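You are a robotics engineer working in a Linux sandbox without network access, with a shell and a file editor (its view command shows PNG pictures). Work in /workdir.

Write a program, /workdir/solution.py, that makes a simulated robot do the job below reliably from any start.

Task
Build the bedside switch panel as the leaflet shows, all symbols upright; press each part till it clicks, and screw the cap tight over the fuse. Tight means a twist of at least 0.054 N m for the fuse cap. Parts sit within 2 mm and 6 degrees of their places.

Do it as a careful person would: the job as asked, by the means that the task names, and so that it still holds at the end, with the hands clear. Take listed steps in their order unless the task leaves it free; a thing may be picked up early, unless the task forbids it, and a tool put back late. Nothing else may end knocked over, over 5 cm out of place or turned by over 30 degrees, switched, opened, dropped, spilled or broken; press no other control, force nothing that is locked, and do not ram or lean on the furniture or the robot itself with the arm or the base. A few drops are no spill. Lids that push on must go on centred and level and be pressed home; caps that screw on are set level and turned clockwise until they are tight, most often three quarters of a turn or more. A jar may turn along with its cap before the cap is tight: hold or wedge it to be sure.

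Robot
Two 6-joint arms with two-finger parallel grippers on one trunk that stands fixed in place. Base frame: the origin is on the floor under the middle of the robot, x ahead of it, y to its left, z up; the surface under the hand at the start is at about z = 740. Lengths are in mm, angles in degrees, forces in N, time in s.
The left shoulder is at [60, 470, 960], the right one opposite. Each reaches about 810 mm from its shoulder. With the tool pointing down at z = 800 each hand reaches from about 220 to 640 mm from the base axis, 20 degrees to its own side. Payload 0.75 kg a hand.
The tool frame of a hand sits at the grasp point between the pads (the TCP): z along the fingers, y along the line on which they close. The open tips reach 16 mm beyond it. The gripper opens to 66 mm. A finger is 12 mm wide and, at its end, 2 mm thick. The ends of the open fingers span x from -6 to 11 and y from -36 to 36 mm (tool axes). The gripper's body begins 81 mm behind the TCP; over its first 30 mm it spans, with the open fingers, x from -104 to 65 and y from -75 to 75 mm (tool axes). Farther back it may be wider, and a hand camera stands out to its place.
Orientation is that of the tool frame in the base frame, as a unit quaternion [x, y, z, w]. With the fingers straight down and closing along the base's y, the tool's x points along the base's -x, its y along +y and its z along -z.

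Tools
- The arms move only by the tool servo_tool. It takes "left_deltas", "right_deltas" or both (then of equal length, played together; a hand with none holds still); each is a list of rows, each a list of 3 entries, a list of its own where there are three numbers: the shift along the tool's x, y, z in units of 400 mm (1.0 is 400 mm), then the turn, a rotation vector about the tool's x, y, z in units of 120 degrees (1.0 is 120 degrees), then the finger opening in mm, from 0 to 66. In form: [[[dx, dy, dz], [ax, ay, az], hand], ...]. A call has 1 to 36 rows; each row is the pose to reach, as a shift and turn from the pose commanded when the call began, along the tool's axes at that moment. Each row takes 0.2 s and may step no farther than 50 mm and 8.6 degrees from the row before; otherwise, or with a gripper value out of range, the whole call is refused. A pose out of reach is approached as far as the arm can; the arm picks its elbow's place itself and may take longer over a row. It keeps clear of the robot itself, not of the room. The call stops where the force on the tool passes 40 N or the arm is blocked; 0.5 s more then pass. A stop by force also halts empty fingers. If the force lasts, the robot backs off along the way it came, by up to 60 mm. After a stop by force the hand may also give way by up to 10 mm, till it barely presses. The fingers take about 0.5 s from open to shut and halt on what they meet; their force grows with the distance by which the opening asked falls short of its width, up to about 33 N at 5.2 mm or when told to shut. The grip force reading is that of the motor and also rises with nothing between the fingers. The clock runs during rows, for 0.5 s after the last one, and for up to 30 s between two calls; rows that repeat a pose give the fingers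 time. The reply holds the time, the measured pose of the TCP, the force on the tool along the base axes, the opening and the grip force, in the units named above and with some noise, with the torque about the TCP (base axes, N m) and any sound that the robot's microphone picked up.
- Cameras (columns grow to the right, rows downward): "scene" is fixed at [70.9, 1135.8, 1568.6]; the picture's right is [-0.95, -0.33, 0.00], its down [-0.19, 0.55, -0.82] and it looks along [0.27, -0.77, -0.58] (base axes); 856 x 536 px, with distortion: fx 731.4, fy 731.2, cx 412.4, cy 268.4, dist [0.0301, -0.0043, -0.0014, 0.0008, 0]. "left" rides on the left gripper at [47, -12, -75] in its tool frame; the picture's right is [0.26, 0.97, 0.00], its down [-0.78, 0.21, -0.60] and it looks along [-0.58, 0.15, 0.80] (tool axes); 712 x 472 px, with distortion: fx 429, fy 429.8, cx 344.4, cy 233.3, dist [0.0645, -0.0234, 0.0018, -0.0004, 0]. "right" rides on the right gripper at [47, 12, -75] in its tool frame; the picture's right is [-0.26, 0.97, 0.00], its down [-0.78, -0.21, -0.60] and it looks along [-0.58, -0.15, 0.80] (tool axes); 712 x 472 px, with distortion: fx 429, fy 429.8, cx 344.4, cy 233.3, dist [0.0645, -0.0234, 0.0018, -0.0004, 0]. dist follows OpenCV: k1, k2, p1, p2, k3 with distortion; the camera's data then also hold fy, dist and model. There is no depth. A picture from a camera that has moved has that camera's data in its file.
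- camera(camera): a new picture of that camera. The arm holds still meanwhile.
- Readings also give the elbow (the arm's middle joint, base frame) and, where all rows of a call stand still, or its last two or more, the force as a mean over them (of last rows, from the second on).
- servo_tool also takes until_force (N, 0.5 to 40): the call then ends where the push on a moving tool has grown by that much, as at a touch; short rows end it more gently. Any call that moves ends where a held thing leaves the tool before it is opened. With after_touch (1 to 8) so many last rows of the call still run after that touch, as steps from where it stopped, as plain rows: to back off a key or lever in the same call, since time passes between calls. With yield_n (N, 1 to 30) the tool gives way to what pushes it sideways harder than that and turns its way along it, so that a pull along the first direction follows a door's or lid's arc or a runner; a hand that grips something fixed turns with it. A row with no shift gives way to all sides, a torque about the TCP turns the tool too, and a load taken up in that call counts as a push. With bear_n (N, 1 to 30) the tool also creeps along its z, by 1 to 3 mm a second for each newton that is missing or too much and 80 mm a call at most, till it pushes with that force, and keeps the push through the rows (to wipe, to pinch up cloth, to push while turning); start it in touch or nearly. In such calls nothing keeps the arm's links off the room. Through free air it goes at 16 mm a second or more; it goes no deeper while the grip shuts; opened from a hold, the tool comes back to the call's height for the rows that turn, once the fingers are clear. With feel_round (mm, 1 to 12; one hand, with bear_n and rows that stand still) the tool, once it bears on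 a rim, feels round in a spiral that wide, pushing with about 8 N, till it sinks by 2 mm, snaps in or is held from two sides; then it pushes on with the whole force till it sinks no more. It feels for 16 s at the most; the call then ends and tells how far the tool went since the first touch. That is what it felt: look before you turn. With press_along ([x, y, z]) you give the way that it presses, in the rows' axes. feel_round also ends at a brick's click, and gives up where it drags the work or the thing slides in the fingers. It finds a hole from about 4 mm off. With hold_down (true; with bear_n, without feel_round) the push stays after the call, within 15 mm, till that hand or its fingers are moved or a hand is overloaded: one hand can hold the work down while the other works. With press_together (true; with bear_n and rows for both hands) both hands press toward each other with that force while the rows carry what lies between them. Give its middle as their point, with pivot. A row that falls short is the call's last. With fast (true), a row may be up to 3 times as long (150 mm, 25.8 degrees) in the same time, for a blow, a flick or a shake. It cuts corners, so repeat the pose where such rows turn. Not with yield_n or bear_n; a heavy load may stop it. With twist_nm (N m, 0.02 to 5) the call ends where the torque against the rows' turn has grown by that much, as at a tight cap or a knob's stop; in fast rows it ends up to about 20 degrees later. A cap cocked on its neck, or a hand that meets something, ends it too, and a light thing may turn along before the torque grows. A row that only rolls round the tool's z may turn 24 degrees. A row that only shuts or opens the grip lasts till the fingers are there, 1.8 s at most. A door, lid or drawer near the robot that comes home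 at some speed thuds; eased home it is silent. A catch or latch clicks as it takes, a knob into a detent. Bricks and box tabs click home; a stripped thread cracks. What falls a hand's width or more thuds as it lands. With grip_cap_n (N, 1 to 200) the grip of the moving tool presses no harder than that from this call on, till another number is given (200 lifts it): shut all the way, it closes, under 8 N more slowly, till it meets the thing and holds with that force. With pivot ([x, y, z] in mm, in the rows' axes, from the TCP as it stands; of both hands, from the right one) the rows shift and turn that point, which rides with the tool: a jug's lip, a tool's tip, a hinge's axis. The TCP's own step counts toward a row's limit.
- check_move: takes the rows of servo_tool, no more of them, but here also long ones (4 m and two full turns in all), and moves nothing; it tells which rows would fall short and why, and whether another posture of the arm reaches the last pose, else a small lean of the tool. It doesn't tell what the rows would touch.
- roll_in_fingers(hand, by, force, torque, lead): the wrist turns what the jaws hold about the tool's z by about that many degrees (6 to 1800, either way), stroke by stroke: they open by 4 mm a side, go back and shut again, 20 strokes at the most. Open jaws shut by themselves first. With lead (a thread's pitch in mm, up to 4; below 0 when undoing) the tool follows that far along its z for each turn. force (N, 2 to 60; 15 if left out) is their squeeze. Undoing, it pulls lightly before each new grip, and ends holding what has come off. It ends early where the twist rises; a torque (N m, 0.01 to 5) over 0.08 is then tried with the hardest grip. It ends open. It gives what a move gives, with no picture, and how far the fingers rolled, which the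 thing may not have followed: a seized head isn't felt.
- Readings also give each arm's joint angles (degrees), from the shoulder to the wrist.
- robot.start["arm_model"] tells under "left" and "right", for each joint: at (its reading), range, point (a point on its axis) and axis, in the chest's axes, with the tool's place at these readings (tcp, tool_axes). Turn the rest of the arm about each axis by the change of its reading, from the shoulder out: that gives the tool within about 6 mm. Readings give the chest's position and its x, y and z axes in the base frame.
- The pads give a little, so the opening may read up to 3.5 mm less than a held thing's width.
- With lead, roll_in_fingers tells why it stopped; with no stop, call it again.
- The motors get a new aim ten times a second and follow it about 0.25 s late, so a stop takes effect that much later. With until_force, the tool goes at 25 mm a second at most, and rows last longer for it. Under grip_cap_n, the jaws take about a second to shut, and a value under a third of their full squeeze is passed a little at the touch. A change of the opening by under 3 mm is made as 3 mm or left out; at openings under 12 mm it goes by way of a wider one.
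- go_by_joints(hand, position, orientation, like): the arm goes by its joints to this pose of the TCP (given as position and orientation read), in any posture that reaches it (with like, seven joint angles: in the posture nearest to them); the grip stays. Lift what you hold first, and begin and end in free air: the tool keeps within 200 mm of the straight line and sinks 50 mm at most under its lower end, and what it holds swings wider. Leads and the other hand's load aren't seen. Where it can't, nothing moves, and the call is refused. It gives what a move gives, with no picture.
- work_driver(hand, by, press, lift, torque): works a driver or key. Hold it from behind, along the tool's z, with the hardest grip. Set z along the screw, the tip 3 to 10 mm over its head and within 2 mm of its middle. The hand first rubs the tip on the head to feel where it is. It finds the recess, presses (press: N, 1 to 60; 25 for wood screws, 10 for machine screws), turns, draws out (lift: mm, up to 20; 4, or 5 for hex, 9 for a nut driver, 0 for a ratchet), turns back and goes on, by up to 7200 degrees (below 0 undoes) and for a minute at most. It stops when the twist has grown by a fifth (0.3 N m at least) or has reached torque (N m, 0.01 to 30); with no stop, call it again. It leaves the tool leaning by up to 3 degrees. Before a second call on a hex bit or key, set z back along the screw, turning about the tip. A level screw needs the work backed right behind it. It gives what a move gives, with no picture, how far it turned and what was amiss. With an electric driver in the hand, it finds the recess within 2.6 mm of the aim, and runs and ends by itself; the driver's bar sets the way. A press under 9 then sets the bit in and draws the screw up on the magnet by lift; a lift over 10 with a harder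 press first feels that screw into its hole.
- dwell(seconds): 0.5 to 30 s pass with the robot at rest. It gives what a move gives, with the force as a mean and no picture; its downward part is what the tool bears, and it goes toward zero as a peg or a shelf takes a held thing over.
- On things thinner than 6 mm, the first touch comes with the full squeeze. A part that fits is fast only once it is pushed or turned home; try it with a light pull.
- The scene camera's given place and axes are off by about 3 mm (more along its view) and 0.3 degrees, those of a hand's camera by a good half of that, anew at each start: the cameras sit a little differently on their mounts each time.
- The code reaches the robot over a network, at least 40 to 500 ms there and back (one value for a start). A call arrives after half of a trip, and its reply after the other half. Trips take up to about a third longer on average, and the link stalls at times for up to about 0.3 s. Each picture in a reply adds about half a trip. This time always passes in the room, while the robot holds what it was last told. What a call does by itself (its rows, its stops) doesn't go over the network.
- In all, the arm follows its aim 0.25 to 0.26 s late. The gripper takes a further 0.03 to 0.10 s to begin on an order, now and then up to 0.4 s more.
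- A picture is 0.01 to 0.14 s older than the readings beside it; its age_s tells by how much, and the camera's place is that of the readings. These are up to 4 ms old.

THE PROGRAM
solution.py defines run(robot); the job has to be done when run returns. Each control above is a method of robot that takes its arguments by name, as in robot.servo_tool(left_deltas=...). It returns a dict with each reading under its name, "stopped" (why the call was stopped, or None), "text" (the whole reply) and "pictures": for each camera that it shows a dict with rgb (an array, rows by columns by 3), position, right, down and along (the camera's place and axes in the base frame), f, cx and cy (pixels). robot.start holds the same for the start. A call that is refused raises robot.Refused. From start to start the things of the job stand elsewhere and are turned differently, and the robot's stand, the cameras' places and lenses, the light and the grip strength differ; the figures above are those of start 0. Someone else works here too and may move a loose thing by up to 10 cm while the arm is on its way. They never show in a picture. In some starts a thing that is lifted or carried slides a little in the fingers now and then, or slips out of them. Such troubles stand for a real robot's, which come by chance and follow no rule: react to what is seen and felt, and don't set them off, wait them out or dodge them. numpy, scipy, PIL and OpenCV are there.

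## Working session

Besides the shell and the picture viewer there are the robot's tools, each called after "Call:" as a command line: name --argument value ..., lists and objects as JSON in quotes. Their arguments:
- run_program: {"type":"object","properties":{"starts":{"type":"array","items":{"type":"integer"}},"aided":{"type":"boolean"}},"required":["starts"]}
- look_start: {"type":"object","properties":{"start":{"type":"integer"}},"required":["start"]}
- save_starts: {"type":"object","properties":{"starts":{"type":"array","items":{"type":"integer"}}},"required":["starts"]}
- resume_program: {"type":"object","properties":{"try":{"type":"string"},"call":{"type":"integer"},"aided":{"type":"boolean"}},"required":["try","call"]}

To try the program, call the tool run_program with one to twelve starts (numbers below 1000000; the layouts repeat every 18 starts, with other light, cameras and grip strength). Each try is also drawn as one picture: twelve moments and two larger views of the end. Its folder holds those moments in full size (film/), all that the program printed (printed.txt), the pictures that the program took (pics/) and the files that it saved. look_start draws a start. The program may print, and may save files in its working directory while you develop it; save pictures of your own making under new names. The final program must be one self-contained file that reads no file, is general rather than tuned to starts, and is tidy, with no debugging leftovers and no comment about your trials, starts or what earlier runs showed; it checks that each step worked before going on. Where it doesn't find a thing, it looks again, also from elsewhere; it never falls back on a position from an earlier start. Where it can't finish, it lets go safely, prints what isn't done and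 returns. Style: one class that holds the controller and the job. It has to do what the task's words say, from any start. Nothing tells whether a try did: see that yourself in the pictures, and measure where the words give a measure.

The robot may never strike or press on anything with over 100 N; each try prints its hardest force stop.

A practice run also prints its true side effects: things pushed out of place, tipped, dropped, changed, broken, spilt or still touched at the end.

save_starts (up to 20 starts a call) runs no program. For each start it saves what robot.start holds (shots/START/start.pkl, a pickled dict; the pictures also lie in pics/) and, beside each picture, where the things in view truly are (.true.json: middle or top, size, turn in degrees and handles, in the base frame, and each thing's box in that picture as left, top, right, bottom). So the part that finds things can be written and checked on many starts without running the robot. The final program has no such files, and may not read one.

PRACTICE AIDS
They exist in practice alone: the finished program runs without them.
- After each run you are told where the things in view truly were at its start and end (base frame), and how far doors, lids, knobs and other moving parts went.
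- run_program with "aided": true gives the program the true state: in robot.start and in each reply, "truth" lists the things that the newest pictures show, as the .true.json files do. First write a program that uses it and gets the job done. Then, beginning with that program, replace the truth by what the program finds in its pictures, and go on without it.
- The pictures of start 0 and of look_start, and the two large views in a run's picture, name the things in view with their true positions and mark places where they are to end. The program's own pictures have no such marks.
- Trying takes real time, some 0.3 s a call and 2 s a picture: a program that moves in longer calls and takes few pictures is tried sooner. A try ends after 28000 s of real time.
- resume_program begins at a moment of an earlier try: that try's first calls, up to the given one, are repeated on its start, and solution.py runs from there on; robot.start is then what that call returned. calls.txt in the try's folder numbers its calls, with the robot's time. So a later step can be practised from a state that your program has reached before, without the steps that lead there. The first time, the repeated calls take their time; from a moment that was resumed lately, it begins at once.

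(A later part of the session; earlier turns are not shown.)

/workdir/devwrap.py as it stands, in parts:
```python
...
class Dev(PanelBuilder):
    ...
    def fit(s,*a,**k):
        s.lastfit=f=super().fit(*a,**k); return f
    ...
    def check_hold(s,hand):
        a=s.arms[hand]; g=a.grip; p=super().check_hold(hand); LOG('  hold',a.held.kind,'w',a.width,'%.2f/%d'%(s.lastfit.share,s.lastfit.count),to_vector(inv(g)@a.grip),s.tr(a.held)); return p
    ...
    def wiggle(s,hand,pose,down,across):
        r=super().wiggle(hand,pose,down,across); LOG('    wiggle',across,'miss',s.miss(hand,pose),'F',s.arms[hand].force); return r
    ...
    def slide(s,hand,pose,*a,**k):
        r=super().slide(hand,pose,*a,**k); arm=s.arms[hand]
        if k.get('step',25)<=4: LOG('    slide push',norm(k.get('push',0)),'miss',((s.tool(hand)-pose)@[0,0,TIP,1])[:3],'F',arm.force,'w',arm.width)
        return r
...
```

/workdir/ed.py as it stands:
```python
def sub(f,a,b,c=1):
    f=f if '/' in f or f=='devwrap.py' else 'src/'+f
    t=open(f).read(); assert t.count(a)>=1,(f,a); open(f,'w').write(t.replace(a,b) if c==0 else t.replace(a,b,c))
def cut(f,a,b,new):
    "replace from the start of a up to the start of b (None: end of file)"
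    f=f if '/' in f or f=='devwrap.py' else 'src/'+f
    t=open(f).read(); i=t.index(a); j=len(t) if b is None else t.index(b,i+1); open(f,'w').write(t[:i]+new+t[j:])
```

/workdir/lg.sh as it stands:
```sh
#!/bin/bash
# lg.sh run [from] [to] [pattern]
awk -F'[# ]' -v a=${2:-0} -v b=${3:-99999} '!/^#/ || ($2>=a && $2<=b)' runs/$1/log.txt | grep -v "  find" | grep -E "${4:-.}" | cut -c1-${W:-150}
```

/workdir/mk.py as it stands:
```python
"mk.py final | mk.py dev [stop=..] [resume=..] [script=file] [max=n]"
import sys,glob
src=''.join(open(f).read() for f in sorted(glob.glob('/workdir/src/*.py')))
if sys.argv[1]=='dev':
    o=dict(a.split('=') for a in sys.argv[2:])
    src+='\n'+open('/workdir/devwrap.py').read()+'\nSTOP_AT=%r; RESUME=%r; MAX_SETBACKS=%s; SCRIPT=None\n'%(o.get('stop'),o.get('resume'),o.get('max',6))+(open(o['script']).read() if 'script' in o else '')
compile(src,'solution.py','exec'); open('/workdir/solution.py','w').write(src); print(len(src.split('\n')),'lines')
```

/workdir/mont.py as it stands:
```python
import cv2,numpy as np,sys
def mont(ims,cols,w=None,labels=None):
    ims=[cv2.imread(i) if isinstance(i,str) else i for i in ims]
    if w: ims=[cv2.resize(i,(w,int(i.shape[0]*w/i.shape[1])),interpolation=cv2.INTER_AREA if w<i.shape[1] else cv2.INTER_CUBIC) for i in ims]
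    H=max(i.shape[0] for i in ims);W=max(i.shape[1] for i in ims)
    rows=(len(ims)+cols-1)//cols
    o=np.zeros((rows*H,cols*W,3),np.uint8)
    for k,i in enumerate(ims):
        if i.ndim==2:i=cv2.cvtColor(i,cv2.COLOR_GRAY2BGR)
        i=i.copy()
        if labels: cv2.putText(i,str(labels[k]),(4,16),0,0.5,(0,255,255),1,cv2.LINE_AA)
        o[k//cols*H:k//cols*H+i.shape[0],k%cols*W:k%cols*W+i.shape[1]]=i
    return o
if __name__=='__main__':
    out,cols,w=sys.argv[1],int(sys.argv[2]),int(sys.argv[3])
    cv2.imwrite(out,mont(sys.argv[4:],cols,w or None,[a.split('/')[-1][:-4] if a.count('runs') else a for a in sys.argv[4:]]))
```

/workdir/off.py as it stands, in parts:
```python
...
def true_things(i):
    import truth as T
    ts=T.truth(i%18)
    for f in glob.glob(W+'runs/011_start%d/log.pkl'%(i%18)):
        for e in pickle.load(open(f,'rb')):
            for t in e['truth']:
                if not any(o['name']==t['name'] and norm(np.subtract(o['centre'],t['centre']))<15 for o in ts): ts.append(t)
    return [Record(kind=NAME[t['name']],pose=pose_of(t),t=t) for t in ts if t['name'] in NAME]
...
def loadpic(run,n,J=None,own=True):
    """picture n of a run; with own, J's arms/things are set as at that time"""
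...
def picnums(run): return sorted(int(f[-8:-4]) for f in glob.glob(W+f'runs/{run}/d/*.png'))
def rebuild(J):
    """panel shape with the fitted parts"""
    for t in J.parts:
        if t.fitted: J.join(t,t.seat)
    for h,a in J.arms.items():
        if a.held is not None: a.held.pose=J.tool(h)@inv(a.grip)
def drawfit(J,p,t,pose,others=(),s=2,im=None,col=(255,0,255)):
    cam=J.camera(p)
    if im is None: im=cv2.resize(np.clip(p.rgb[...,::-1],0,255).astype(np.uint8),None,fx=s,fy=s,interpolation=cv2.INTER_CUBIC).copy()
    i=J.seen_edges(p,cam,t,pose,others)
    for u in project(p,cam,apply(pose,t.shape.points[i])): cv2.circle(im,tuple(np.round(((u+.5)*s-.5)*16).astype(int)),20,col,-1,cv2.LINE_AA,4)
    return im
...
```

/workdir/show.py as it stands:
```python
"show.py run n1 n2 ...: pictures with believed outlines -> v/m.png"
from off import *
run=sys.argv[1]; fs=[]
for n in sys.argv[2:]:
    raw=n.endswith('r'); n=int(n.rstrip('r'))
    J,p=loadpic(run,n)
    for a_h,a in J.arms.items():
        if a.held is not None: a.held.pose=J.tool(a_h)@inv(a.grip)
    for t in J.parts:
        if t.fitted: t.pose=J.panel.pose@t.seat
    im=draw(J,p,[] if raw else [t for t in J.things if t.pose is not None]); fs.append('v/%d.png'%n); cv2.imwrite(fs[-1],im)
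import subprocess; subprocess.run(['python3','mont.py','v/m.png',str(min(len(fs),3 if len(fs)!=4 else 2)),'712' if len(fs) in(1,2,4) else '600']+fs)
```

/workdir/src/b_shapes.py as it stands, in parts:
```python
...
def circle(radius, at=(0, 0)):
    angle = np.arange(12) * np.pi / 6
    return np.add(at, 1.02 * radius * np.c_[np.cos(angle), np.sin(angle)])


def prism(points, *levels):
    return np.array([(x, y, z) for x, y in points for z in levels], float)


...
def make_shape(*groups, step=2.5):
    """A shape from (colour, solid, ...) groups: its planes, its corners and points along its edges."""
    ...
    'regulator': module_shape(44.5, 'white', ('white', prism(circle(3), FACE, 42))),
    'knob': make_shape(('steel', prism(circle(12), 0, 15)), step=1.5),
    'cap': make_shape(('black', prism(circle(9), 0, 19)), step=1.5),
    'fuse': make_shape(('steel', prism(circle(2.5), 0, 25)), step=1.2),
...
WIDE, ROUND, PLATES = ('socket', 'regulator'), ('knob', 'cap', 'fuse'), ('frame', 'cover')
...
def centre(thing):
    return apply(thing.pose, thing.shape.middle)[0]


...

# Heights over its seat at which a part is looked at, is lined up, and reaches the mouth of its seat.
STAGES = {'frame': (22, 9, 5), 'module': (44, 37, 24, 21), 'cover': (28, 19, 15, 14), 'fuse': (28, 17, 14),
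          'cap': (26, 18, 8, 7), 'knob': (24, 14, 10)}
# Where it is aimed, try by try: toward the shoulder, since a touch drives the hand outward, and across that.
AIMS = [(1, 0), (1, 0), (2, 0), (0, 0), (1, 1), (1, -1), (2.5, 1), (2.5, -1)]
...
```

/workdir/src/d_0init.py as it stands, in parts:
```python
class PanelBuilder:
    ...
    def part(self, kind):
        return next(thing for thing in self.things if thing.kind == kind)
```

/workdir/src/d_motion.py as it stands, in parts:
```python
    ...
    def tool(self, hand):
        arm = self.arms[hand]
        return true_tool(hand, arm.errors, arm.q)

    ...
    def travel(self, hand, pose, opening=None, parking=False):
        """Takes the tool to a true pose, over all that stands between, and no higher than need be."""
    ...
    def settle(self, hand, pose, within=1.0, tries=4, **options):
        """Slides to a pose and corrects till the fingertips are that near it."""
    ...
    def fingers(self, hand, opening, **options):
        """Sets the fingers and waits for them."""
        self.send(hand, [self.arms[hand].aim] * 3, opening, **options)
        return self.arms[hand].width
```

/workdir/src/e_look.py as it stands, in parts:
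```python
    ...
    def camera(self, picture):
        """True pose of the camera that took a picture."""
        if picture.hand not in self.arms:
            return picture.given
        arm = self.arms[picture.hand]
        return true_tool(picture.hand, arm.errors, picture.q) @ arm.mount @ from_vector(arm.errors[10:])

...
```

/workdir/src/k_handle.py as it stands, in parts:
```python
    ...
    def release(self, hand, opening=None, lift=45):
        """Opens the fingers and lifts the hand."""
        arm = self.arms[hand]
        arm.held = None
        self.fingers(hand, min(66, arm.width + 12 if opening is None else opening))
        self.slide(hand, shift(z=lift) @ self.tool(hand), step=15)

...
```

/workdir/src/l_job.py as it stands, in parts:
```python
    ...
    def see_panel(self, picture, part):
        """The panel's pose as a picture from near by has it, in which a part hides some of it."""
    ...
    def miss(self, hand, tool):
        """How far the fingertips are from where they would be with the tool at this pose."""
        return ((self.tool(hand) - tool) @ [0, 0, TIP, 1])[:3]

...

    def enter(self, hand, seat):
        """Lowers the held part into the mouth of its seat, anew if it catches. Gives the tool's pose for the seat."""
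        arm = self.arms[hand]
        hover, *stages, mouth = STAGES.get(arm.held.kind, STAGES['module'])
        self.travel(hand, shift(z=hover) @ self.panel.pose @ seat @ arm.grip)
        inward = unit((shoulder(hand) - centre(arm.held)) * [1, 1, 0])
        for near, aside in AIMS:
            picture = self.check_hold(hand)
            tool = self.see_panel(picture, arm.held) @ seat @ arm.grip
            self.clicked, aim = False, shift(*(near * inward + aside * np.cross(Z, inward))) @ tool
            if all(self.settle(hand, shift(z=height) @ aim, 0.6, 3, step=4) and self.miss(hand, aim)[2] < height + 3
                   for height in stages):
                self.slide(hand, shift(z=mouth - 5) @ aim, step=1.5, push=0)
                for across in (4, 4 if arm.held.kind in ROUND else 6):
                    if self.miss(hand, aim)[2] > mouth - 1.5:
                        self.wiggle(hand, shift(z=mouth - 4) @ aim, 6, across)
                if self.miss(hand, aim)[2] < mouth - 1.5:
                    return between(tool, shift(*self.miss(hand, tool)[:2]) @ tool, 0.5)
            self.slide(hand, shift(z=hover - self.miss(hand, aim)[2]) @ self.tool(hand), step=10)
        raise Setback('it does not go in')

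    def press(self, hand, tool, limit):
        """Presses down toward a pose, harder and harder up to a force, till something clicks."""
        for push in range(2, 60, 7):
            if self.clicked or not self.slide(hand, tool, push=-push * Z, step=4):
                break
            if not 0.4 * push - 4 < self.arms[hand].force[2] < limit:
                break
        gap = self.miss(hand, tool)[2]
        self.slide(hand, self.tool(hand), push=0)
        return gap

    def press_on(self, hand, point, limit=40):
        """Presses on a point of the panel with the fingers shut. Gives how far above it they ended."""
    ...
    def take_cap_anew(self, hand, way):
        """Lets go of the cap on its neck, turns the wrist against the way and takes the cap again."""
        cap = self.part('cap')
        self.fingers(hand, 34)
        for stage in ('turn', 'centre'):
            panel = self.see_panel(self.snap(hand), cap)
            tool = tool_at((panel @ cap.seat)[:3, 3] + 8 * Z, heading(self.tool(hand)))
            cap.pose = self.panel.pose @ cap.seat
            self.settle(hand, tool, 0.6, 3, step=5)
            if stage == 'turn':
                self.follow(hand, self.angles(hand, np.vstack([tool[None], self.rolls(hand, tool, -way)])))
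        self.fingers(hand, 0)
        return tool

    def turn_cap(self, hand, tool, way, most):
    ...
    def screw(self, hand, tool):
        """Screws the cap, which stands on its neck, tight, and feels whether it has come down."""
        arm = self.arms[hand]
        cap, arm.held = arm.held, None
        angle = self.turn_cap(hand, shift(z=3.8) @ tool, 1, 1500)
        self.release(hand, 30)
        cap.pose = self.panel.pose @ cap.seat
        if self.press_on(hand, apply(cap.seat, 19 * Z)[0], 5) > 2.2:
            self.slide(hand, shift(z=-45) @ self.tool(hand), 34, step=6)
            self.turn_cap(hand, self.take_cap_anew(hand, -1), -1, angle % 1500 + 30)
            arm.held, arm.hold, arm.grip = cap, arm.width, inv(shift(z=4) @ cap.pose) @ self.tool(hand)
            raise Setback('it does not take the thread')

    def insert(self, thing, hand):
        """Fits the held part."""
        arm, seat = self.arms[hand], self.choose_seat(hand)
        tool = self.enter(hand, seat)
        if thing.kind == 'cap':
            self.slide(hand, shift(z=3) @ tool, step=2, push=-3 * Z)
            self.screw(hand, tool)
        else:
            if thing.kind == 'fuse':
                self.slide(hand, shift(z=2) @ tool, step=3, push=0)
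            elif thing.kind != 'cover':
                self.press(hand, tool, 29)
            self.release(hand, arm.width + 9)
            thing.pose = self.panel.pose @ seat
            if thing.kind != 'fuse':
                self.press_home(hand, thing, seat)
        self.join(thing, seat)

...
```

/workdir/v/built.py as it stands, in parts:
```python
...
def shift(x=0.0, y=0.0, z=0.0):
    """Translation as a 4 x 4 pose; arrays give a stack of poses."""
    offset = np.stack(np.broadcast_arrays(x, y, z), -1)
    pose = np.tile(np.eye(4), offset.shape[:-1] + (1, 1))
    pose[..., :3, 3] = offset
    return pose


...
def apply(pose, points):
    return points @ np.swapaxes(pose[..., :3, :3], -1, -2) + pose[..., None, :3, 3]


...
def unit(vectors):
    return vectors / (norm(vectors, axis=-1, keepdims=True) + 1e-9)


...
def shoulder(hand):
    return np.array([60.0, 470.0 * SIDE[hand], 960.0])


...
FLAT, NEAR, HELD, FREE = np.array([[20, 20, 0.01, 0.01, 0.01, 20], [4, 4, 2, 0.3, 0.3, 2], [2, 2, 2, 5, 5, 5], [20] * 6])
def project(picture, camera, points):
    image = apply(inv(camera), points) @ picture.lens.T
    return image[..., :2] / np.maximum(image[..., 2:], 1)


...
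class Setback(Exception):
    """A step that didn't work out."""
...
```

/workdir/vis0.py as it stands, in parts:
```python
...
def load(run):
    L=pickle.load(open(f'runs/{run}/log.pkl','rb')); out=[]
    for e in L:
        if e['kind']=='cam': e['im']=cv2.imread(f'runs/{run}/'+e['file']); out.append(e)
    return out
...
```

```bash
cd /workdir; ./lg.sh 042_start0 779 812; python3 - <<'E'
import pickle
for n in (779,810,816):
    e=pickle.load(open(f'runs/042_start0/d/{n:04d}.pkl','rb'))
    print(n,[(t['name'],t['centre'],t['yaw'],t['tilt']) for t in e['truth'] if 'fuse' in t['name']], e['arms']['right'].q, e['arms']['right'].width)
E
sed -n '783,812p' runs/042_start0/calls.txt | cut -c1-150; python3 show.py 042_start0 779r 810r 816r 1011r
```

```text
#779   hold cap w 16.3 0.35/55 [1.4 1.6 -4.9 1.0 -2.3 0.4] | true cap d=[-6.7 -0.8 -4.5] y33 t0 z833.0
#779   aim 0.69/293 panel moved [0.3 0.9 0.7 -0.2 -0.2 0.1]
#780     slide push 0.0 miss [2.4 -1.9 0.4] F [-3.1 -6.5 0.8] w 16.3
#781     slide push 0.0 miss [0.8 0.1 -0.2] F [-4.2 -6.6 0.6] w 16.3
#782     slide push 0.0 miss [0.1 -0.1 -0.3] F [3.3 6.8 -3.6] w 16.3
#783     slide push 0.0 miss [-0.3 -0.3 0.5] F [0.2 0.2 2.3] w 16.3
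#784     slide push 0.0 miss [-0.3 -0.8 -0.5] F [-4.2 -8.0 0.8] w 16.3
#785     slide push 3.0 miss [0.2 -0.4 -0.5] F [-1.0 -0.6 -3.2] w 16.3
#785 ==== turn cap real 21 sim 1571
#810   aim 0.63/121 panel moved [0.0 0.3 0.7 -0.1 -0.0 -0.1]
779 [('fuse', [359.0, -30.0, 762.0], -67.0, 90), ('fuse holder', [326.0, -108.0, 758.0], 51.0, 180), ('fuse cap', [348.0, -36.0, 843.0], 33.0, 0)] [  57.3660143    38.74798238   70.74571181   -0.99033167   69.02837599
 -126.64819788] 16.3
810 [('fuse holder', [326.0, -108.0, 758.0], 51.0, 180), ('fuse cap', [334.0, -40.0, 768.0], 116.0, 88), ('fuse block', [396.0, -208.0, 745.0], -89.0, 0)] [ 57.36298866  42.6874395   66.92892088  -1.21412693  71.48688014
 149.86641919] 34.4
816 [('fuse', [360.0, -32.0, 762.0], -67.0, 90), ('fuse holder', [326.0, -108.0, 758.0], 51.0, 180), ('fuse cap', [334.0, -40.0, 768.0], 116.0, 88)] [  57.61546146   41.08139436   71.43797723   -1.11287593   66.05671262
 -143.62134617] 34.4
783 1568.1 s servo_tool
784 1570.2 s servo_tool
785 1571.4 s servo_tool
786 1572.8 s servo_tool
787 1574.2 s servo_tool
788 1575.7 s servo_tool
789 1577.1 s servo_tool
790 1578.5 s servo_tool
791 1579.9 s servo_tool
792 1581.3 s servo_tool
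793 1582.8 s servo_tool
794 1584.2 s servo_tool
795 1585.6 s servo_tool
796 1587.0 s servo_tool
797 1588.5 s servo_tool
798 1589.9 s servo_tool
799 1591.4 s servo_tool
800 1593.0 s servo_tool
801 1594.4 s servo_tool
802 1595.8 s servo_tool
803 1597.3 s servo_tool
804 1598.7 s servo_tool
805 1600.1 s servo_tool
806 1601.5 s servo_tool
807 1603.0 s servo_tool
808 1604.4 s servo_tool
809 1606.2 s servo_tool
810 1606.7 s camera
811 1608.5 s servo_tool
812 1609.8 s servo_tool
```

View /workdir/v/m.png

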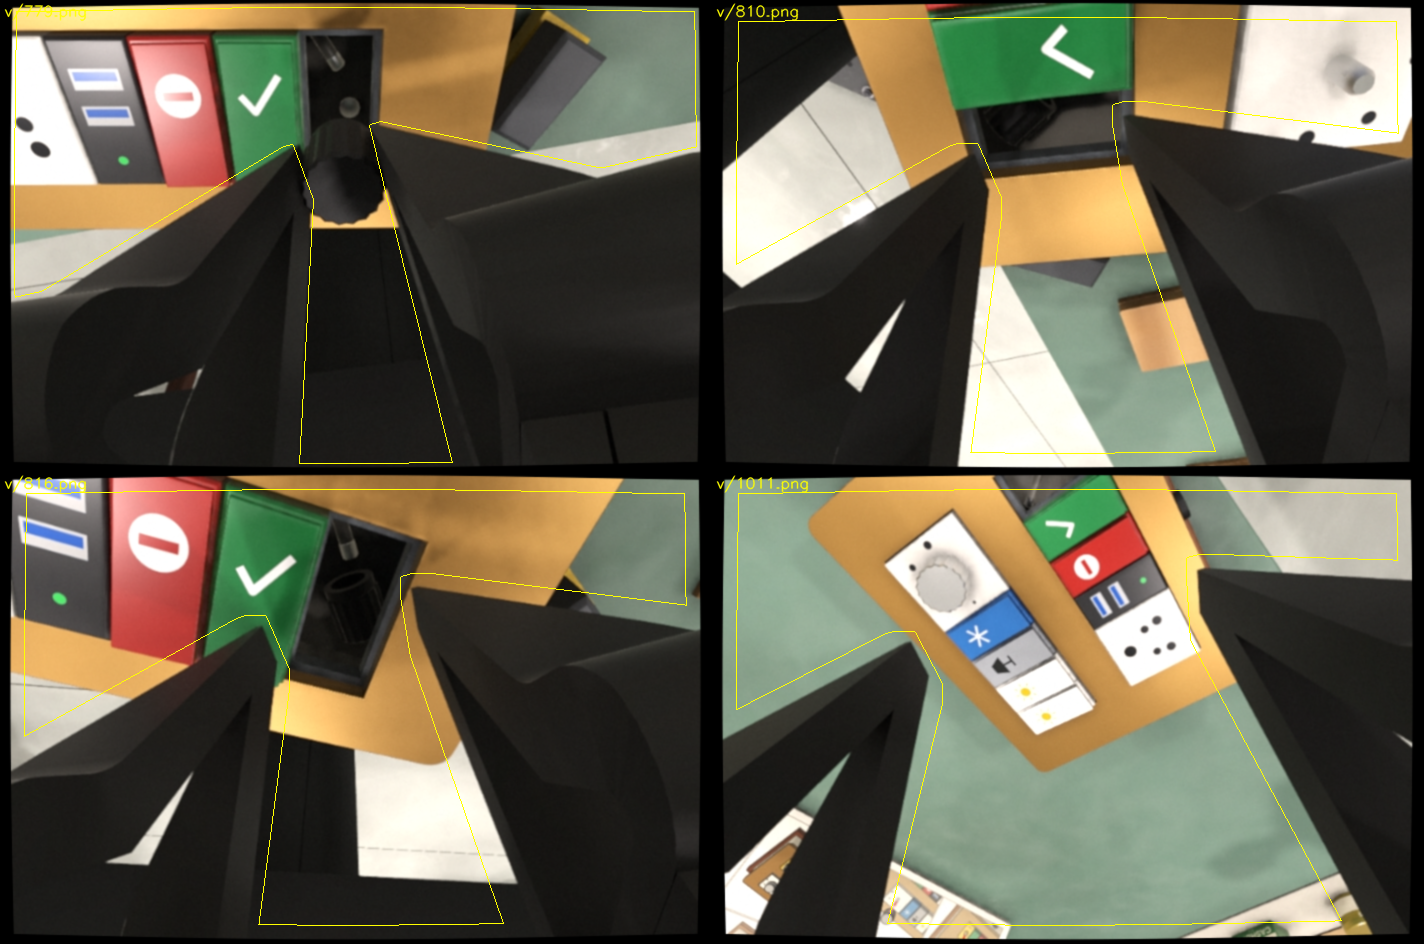

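```bash
cd /workdir; ls runs/041_start0/d runs/024_start0/d; python3 show.py 041_start0 728r 735r 756r 762r; tail -5 runs/023_start0/log.txt | cut -c1-200; ls runs/023_start0; sed -n '685,730p' runs/041_start0/calls.txt | tr '\n' ';'; echo; sed -n '685,730p' runs/024_start0/calls.txt | tr '\n' ';'
```

```text
runs/024_start0/d:
0728.pkl
0728.png
0736.pkl
0736.png
0745.pkl
0745.png

runs/041_start0/d:
0728.pkl
0728.png
0735.pkl
0735.png
0756.pkl
0756.png
0762.pkl
0762.png
#719 after [3.1 3.7 2.2] F [4.9 4.5 4.8] [-0.34, 2.03, 10.8] dt 4.7 real 5.4 ['first touch: [3.4, -4.1, -20.1]']
#719 ['stopped', 'text', 'time_s', 'left_position', 'left_orientation', 'left_contact_force', 'left_mean force', 'left_wrist_torque', 'left_gripper_width', 'left_grip_force', 'left_joint angles', 'lef
#721 ==== holder in real 98 sim 1452
#725   observe base True 0.76/1881 [387.1 10.8 0.0] y-101.5 t0.0  moved 4.4 1.1 | true base d=[-3.4 -1.1 13.3] y-102 t0 z740.0
#725 ==== end real 113 sim 1458
calls.txt
ck_721.pkl
ck_725.pkl
d
film
film.png
log.txt
pics
printed.txt
solution.py
685 1350.1 s camera;686 1351.7 s servo_tool;687 1353.2 s servo_tool;688 1354.6 s servo_tool;689 1356.0 s servo_tool;690 1357.6 s servo_tool;691 1359.2 s servo_tool;692 1359.7 s camera;693 1361.6 s servo_tool;694 1362.1 s camera;695 1364.1 s servo_tool;696 1365.3 s servo_tool;697 1371.7 s servo_tool;698 1373.9 s servo_tool;699 1375.3 s servo_tool;700 1375.8 s camera;701 1377.8 s servo_tool;702 1382.0 s servo_tool;703 1384.2 s servo_tool;704 1385.7 s servo_tool;705 1386.2 s camera;706 1388.1 s servo_tool;707 1389.4 s servo_tool;708 1407.2 s servo_tool;709 1409.4 s servo_tool;710 1410.8 s servo_tool;711 1411.3 s camera;712 1413.3 s servo_tool;713 1414.6 s servo_tool;714 1433.8 s servo_tool;715 1436.2 s servo_tool;716 1437.7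 s servo_tool;717 1438.2 s camera;718 1440.2 s servo_tool;719 1457.4 s servo_tool;720 1459.2 s servo_tool;721 1460.9 s servo_tool;722 1463.1 s servo_tool;723 1463.6 s camera;724 1467.0 s servo_tool;725 1467.5 s camera;726 1472.7 s servo_tool;727 1476.6 s servo_tool;728 1477.1 s camera;729 1479.0 s servo_tool;730 1480.2 s servo_tool;
685 1350.1 s camera;686 1351.7 s servo_tool;687 1353.2 s servo_tool;688 1354.6 s servo_tool;689 1356.0 s servo_tool;690 1357.6 s servo_tool;691 1359.2 s servo_tool;692 1359.6 s camera;693 1361.5 s servo_tool;694 1362.0 s camera;695 1364.0 s servo_tool;696 1365.2 s servo_tool;697 1383.3 s servo_tool;698 1385.5 s servo_tool;699 1386.9 s servo_tool;700 1387.4 s camera;701 1389.4 s servo_tool;702 1394.3 s servo_tool;703 1396.5 s servo_tool;704 1397.7 s servo_tool;705 1398.2 s camera;706 1400.2 s servo_tool;707 1401.4 s servo_tool;708 1411.5 s servo_tool;709 1413.7 s servo_tool;710 1415.0 s servo_tool;711 1415.6 s camera;712 1417.6 s servo_tool;713 1418.9 s servo_tool;714 1437.5 s servo_tool;715 1439.9 s servo_tool;716 1441.3 s servo_tool;717 1441.8 s camera;718 1443.9 s servo_tool;719 1448.6 s servo_tool;720 1450.5 s servo_tool;721 1452.1 s servo_tool;722 1454.3 s servo_tool;723 1454.8 s camera;724 1458.2 s servo_tool;725 1458.7 s camera;726 1464.2 s servo_tool;727 1468.2 s servo_tool;728 1468.8 s camera;729 1470.9 s servo_tool;730 1472.1 s servo_tool;
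```

View /workdir/v/m.png

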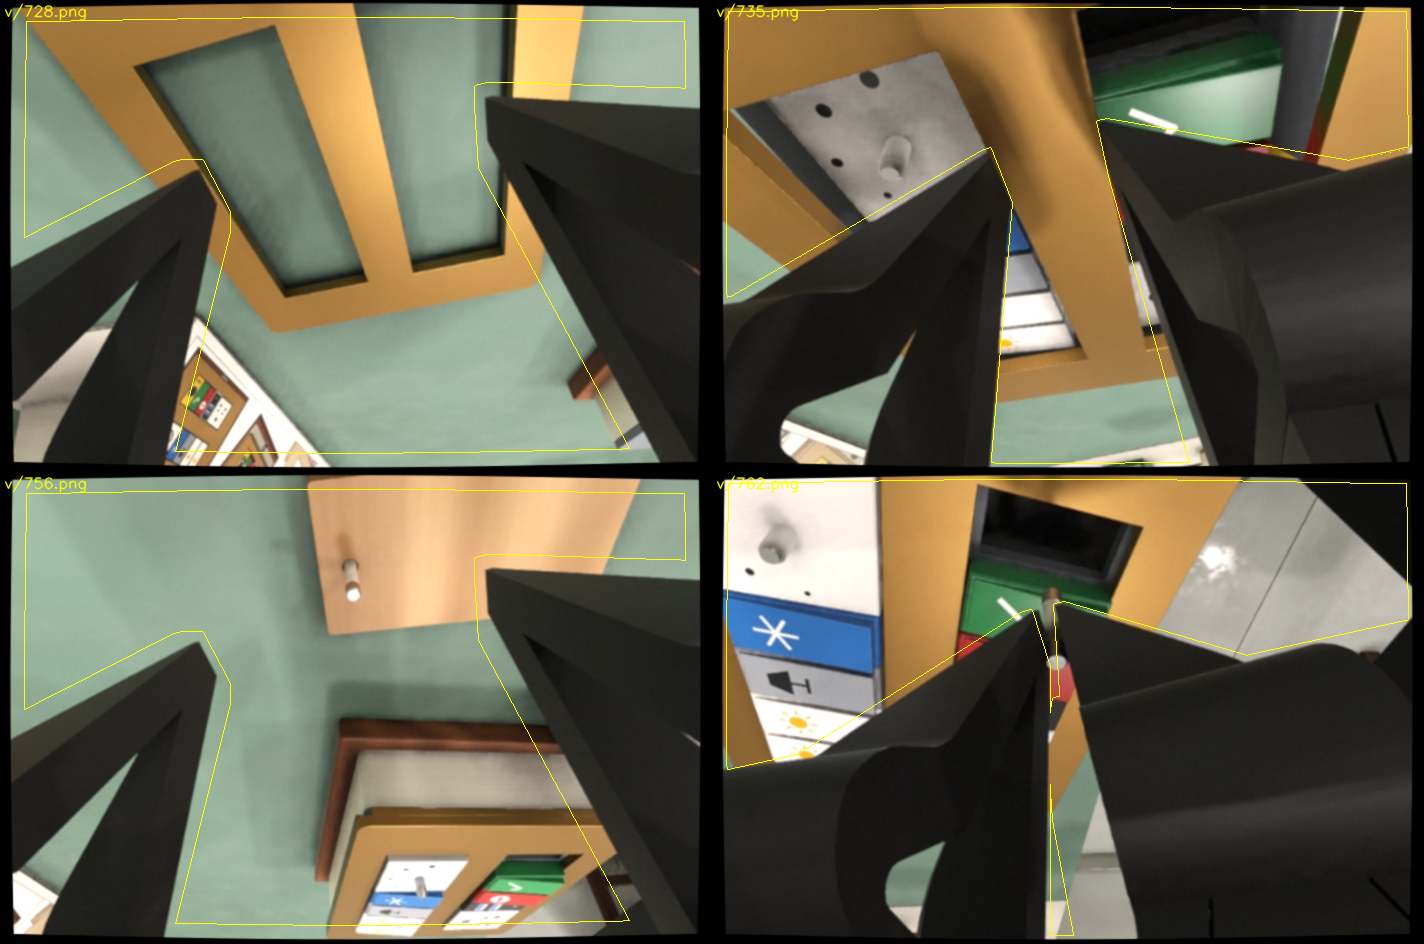

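```bash
cd /workdir; python3 - <<'E'
from off import *
for i in (0,4):
  for t in true_things(i):
    if t.kind in ROUND: print(t.t)
ims=[]
for run,n,k in (('040_start0',1146,'knob'),('042_start0',986,'knob'),('042_start0',771,'cap'),('042_start0',779,'cap')):
    J,p=loadpic(run,n); t=J.part(k); rebuild(J)
    f=J.fit(t,[p],FLAT if J.arms[p.hand].held is None else HELD*.1,reach=5)
    im=drawfit(J,p,t,f.pose,s=4); c=(project(p,J.camera(p),centre(t)[None])[0]*4).astype(int)
    ims.append(im[max(0,c[1]-300):max(0,c[1]-300)+600,c[0]-250:c[0]+250]); print(f.share)
cv2.imwrite('v/m.png',np.hstack(ims))
E
```

```text
{'name': 'fuse', 'centre': [440.0, -208.0, 756.0], 'size': [5.0, 5.0, 25.0], 'yaw': -90.0, 'tilt': 0, 'foot_top_z': [744.0, 769.0]}
{'name': 'fuse cap', 'centre': [300.0, -131.0, 749.0], 'size': [18.0, 18.0, 19.0], 'yaw': -77.0, 'tilt': 0, 'foot_top_z': [740.0, 759.0]}
{'name': 'regulator knob', 'centre': [486.0, -315.0, 747.0], 'size': [24.0, 24.0, 15.0], 'yaw': 172.0, 'tilt': 0, 'foot_top_z': [740.0, 755.0]}
{'name': 'fuse', 'centre': [360.0, -325.0, 756.0], 'size': [5.0, 5.0, 25.0], 'yaw': -91.0, 'tilt': 0, 'foot_top_z': [744.0, 769.0]}
{'name': 'fuse cap', 'centre': [325.0, -377.0, 748.0], 'size': [18.0, 18.0, 19.0], 'yaw': 178.0, 'tilt': 88, 'foot_top_z': [735.0, 762.0]}
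{'name': 'regulator knob', 'centre': [384.0, -229.0, 747.0], 'size': [24.0, 24.0, 15.0], 'yaw': -178.0, 'tilt': 0, 'foot_top_z': [740.0, 755.0]}
0.52552545
0.27177772
0.64467096
0.20956565
```

View /workdir/v/m.png

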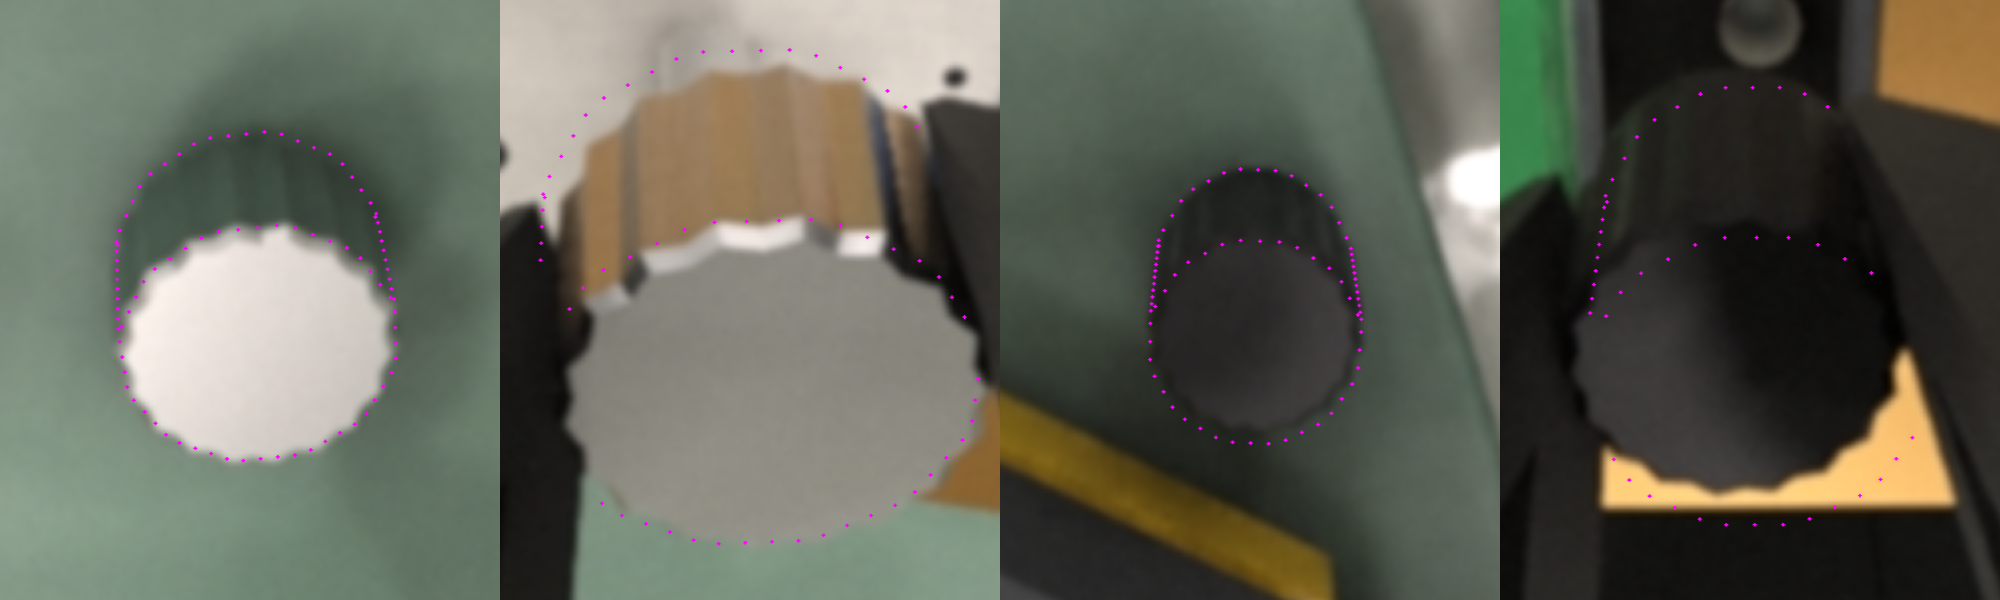

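```bash
cd /workdir; ls runs/033_start0/d runs/034_start0/d; python3 - <<'E'
from off import *
cases=[('040_start0',1146,'knob'),('042_start0',979,'knob'),('040_start0',1153,'knob'),('042_start0',986,'knob'),('042_start0',771,'cap'),('042_start0',779,'cap')]+[('033_start0',n,'cap') for n in picnums('033_start0')]+[('034_start0',n,'cap') for n in picnums('034_start0')[:1]]
for run,n,k in cases:
    J,p=loadpic(run,n); t=J.part(k); rebuild(J); held=J.arms[p.hand].held is not None
    print(run,n,k,held)
    for r in ((11.2,11.5,11.8) if k=='knob' else (8.2,8.45,8.7)):
        o=''
        for h in ((14.2,14.6,15) if k=='knob' else (18.2,18.6,19)):
            t.shape=make_shape(('steel',prism(circle(r),0,h)),step=1.5)
            f=J.fit(t,[p],HELD if held else FLAT,reach=7)
            o+='  %.2f %s'%(f.share,(inv(J.tool(p.hand))[:3,:3]@(apply(f.pose,7*Z)-apply(t.pose,7*Z))[0]).round(1))
        print('   ',r,o)
E
```

```text
runs/033_start0/d:
0921.pkl
0921.png
0928.pkl
0928.png

runs/034_start0/d:
0929.pkl
0929.png
0938.pkl
0938.png
0940.pkl
0940.png
040_start0 1146 knob False
    11.2   0.40 [ 0.3 -0.6 -0.1]  0.40 [ 0.4 -0.6 -0.1]  0.47 [-0.3 -0.1  0.1]
    11.5   0.46 [ 0.  -0.4 -0. ]  0.48 [ 0.2 -0.3 -0. ]  0.47 [ 0.3 -0.2 -0.1]
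    11.8   0.54 [-0.2 -0.3  0. ]  0.58 [ 0.  -0.1 -0. ]  0.58 [ 0.2 -0.  -0. ]
042_start0 979 knob False
    11.2   0.43 [ 0.4 -0.5 -0.1]  0.45 [ 0.  -0.5 -0. ]  0.48 [-0.2 -0.2  0. ]
    11.5   0.47 [ 0.  -0.5 -0. ]  0.55 [ 0.2 -0.5 -0. ]  0.63 [-0.1 -0.4  0. ]
    11.8   0.62 [-0.3 -0.5  0.1]  0.61 [-0.  -0.4  0. ]  0.59 [ 0.2 -0.3 -0. ]
040_start0 1153 knob True
    11.2   0.68 [ 0.4  0.6 -3.1]  0.69 [ 0.4  0.5 -2.6]  0.64 [ 0.2  0.4 -1.8]
    11.5   0.65 [-0.4  0.3 -1.7]  0.62 [-0.5  0.2 -1. ]  0.68 [-0.7  0.1 -0.3]
    11.8   0.66 [-1.1  0.2 -0.4]  0.66 [-1.3  0.1  0.4]  0.67 [-1.3 -0.   0.9]
042_start0 986 knob True
    11.2   0.56 [ 0.3  0.8 -2.6]  0.55 [ 0.2  0.7 -2. ]  0.58 [-0.1  0.5 -1.3]
    11.5   0.65 [-0.5  0.6 -1.4]  0.61 [-0.7  0.5 -0.7]  0.61 [-0.8  0.5 -0.2]
    11.8   0.67 [-1.4  0.5  0.1]  0.73 [-1.6  0.3  0.6]  0.73 [-1.8  0.2  1.4]
042_start0 771 cap False
    8.2   0.53 [ 0.7 -0.3 -0. ]  0.58 [ 0.7 -0.2 -0. ]  0.59 [ 0.8 -0.2 -0. ]
    8.45   0.60 [ 0.5 -0.1 -0. ]  0.57 [ 0.6 -0.1 -0. ]  0.56 [ 0.6 -0.1 -0. ]
    8.7   0.63 [ 0.1  0.1 -0. ]  0.64 [ 0.1  0.1 -0. ]  0.66 [ 0.2  0.1 -0. ]
042_start0 779 cap True
    8.2   0.44 [ 0.7 -0.   0.4]  0.46 [1.1 0.1 0.4]  0.49 [1.1 0.1 0.6]
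    8.45   0.45 [ 0.8 -0.   0.7]  0.43 [ 0.9 -0.1  1. ]  0.45 [ 0.9 -0.2  1.4]
    8.7   0.65 [ 1.  -0.8  1.4]  0.64 [ 0.8 -0.8  2. ]  0.62 [ 0.7 -0.9  2.5]
033_start0 921 cap False
    8.2   0.57 [ 0.8 -0.3 -0. ]  0.59 [ 0.8 -0.2 -0. ]  0.61 [ 0.9 -0.2 -0. ]
    8.45   0.66 [ 0.6 -0.1 -0. ]  0.64 [ 0.7 -0.1 -0. ]  0.65 [ 0.7 -0.  -0. ]
    8.7   0.74 [0.3 0.3 0. ]  0.76 [0.4 0.3 0. ]  0.76 [0.5 0.3 0. ]
033_start0 928 cap True
    8.2   0.64 [ 0.1 -0.  -1.9]  0.64 [ 0.  -0.  -1.5]  0.64 [-0.1 -0.1 -0.9]
    8.45   0.63 [-0.6 -0.3 -0.6]  0.61 [-0.7 -0.3 -0.2]  0.57 [-0.7 -0.3 -0. ]
    8.7   0.67 [-0.5 -0.3 -0.8]  0.63 [-0.6 -0.4 -0.4]  0.64 [-0.6 -0.4 -0.1]
034_start0 929 cap True
    8.2   0.70 [ 0.4 -0.  -0.4]  0.68 [ 0.4 -0.  -0. ]  0.65 [ 0.5 -0.1 -0.3]
    8.45   0.68 [-0.  -0.2  0.1]  0.65 [-0.  -0.2  0.2]  0.67 [-0.  -0.2  0.5]
    8.7   0.70 [-0.4 -0.2  1.1]  0.57 [ 0.   0.1 -1. ]  0.57 [-0.4 -0.1  0.4]
```

```bash
cd /workdir; python3 - <<'E'
from ed import *
sub('b_shapes.py',"prism(circle(12), 0, 15)","prism(circle(11.5), 0, 15)")
sub('b_shapes.py',"prism(circle(9), 0, 19)","prism(circle(8.6), 0, 19)")
cut('b_shapes.py','# Heights over its seat','# Where it is aimed','''# Heights over its seat: at which a part is looked at, at which it is lined up, and to which it must then sink.
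STAGES = {'frame': (22, [9], [1]), 'module': (44, [37, 24], [17, 10]), 'cover': (28, [19, 14], [11]),
          'fuse': (28, [17], [10, 3]), 'cap': (26, [18, 8], [4]), 'knob': (24, [14], [6, 2])}
''')
cut('l_job.py','    def enter(','    def press(','''    def sink(self, hand, tool):
        """Lowers the held part gently to a pose, wiggling it if it catches. False if it stays above."""
        self.slide(hand, tool, step=1.5, push=0)
        for across in (4, 4 if self.arms[hand].held.kind in ROUND else 6):
            if self.miss(hand, tool)[2] > 2.7:
                self.wiggle(hand, tool, 6, across)
        return self.miss(hand, tool)[2] <= 2.7

    def enter(self, hand, seat):
        """Lowers the held part into its seat, anew if it catches. Gives the tool's pose for the seat."""
        arm = self.arms[hand]
        hover, stages, depths = STAGES.get(arm.held.kind, STAGES['module'])
        self.travel(hand, shift(z=hover) @ self.panel.pose @ seat @ arm.grip)
        inward = unit((shoulder(hand) - centre(arm.held)) * [1, 1, 0])
        for near, aside in AIMS:
            picture = self.check_hold(hand)
            tool = self.see_panel(picture, arm.held) @ seat @ arm.grip
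            self.clicked, aim = False, shift(*(near * inward + aside * np.cross(Z, inward))) @ tool
            if all(self.settle(hand, shift(z=height) @ aim, 0.6, 3, step=4) and self.miss(hand, aim)[2] < height + 3
                   for height in stages) and all(self.sink(hand, shift(z=height) @ aim) for height in depths):
                return shift(*self.miss(hand, tool)[:2] / 2) @ tool
            self.slide(hand, shift(z=hover - self.miss(hand, aim)[2]) @ self.tool(hand), step=10)
        raise Setback('it does not go in')

''')
sub('l_job.py',"""        if thing.kind == 'cap':
            self.slide(hand, shift(z=3) @ tool, step=2, push=-3 * Z)
            self.screw(hand, tool)
        else:
            if thing.kind == 'fuse':
                self.slide(hand, shift(z=2) @ tool, step=3, push=0)
            elif thing.kind != 'cover':
                self.press(hand, tool, 29)
""","""        if thing.kind == 'cap':
            self.screw(hand, tool)
        else:
            if thing.kind not in ('cover', 'fuse'):
                self.press(hand, tool, 29)
""")
sub('l_job.py',"""        self.fingers(hand, 0)
        return tool
""","""        if self.fingers(hand, 0) < 10:
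            cap.fallen, cap.checked = True, False
            self.release(hand, 66)
            raise Setback('it is not on its neck')
        return tool
""")
sub('l_job.py',"""        if self.press_on(hand, apply(cap.seat, 19 * Z)[0], 5) > 2.2:""","""        if abs(self.press_on(hand, apply(cap.seat, 19 * Z)[0], 5)) > 2.2:""")
E
python3 mk.py dev max=10; (for i in $(seq 1 300); do free -m | awk 'NR==2{print $3}'; ps -eo rss,cmd | grep -c "solution\|run_path"; sleep 10; done > /tmp/mem.txt 2>&1 &)
```

```text
1756 lines
```

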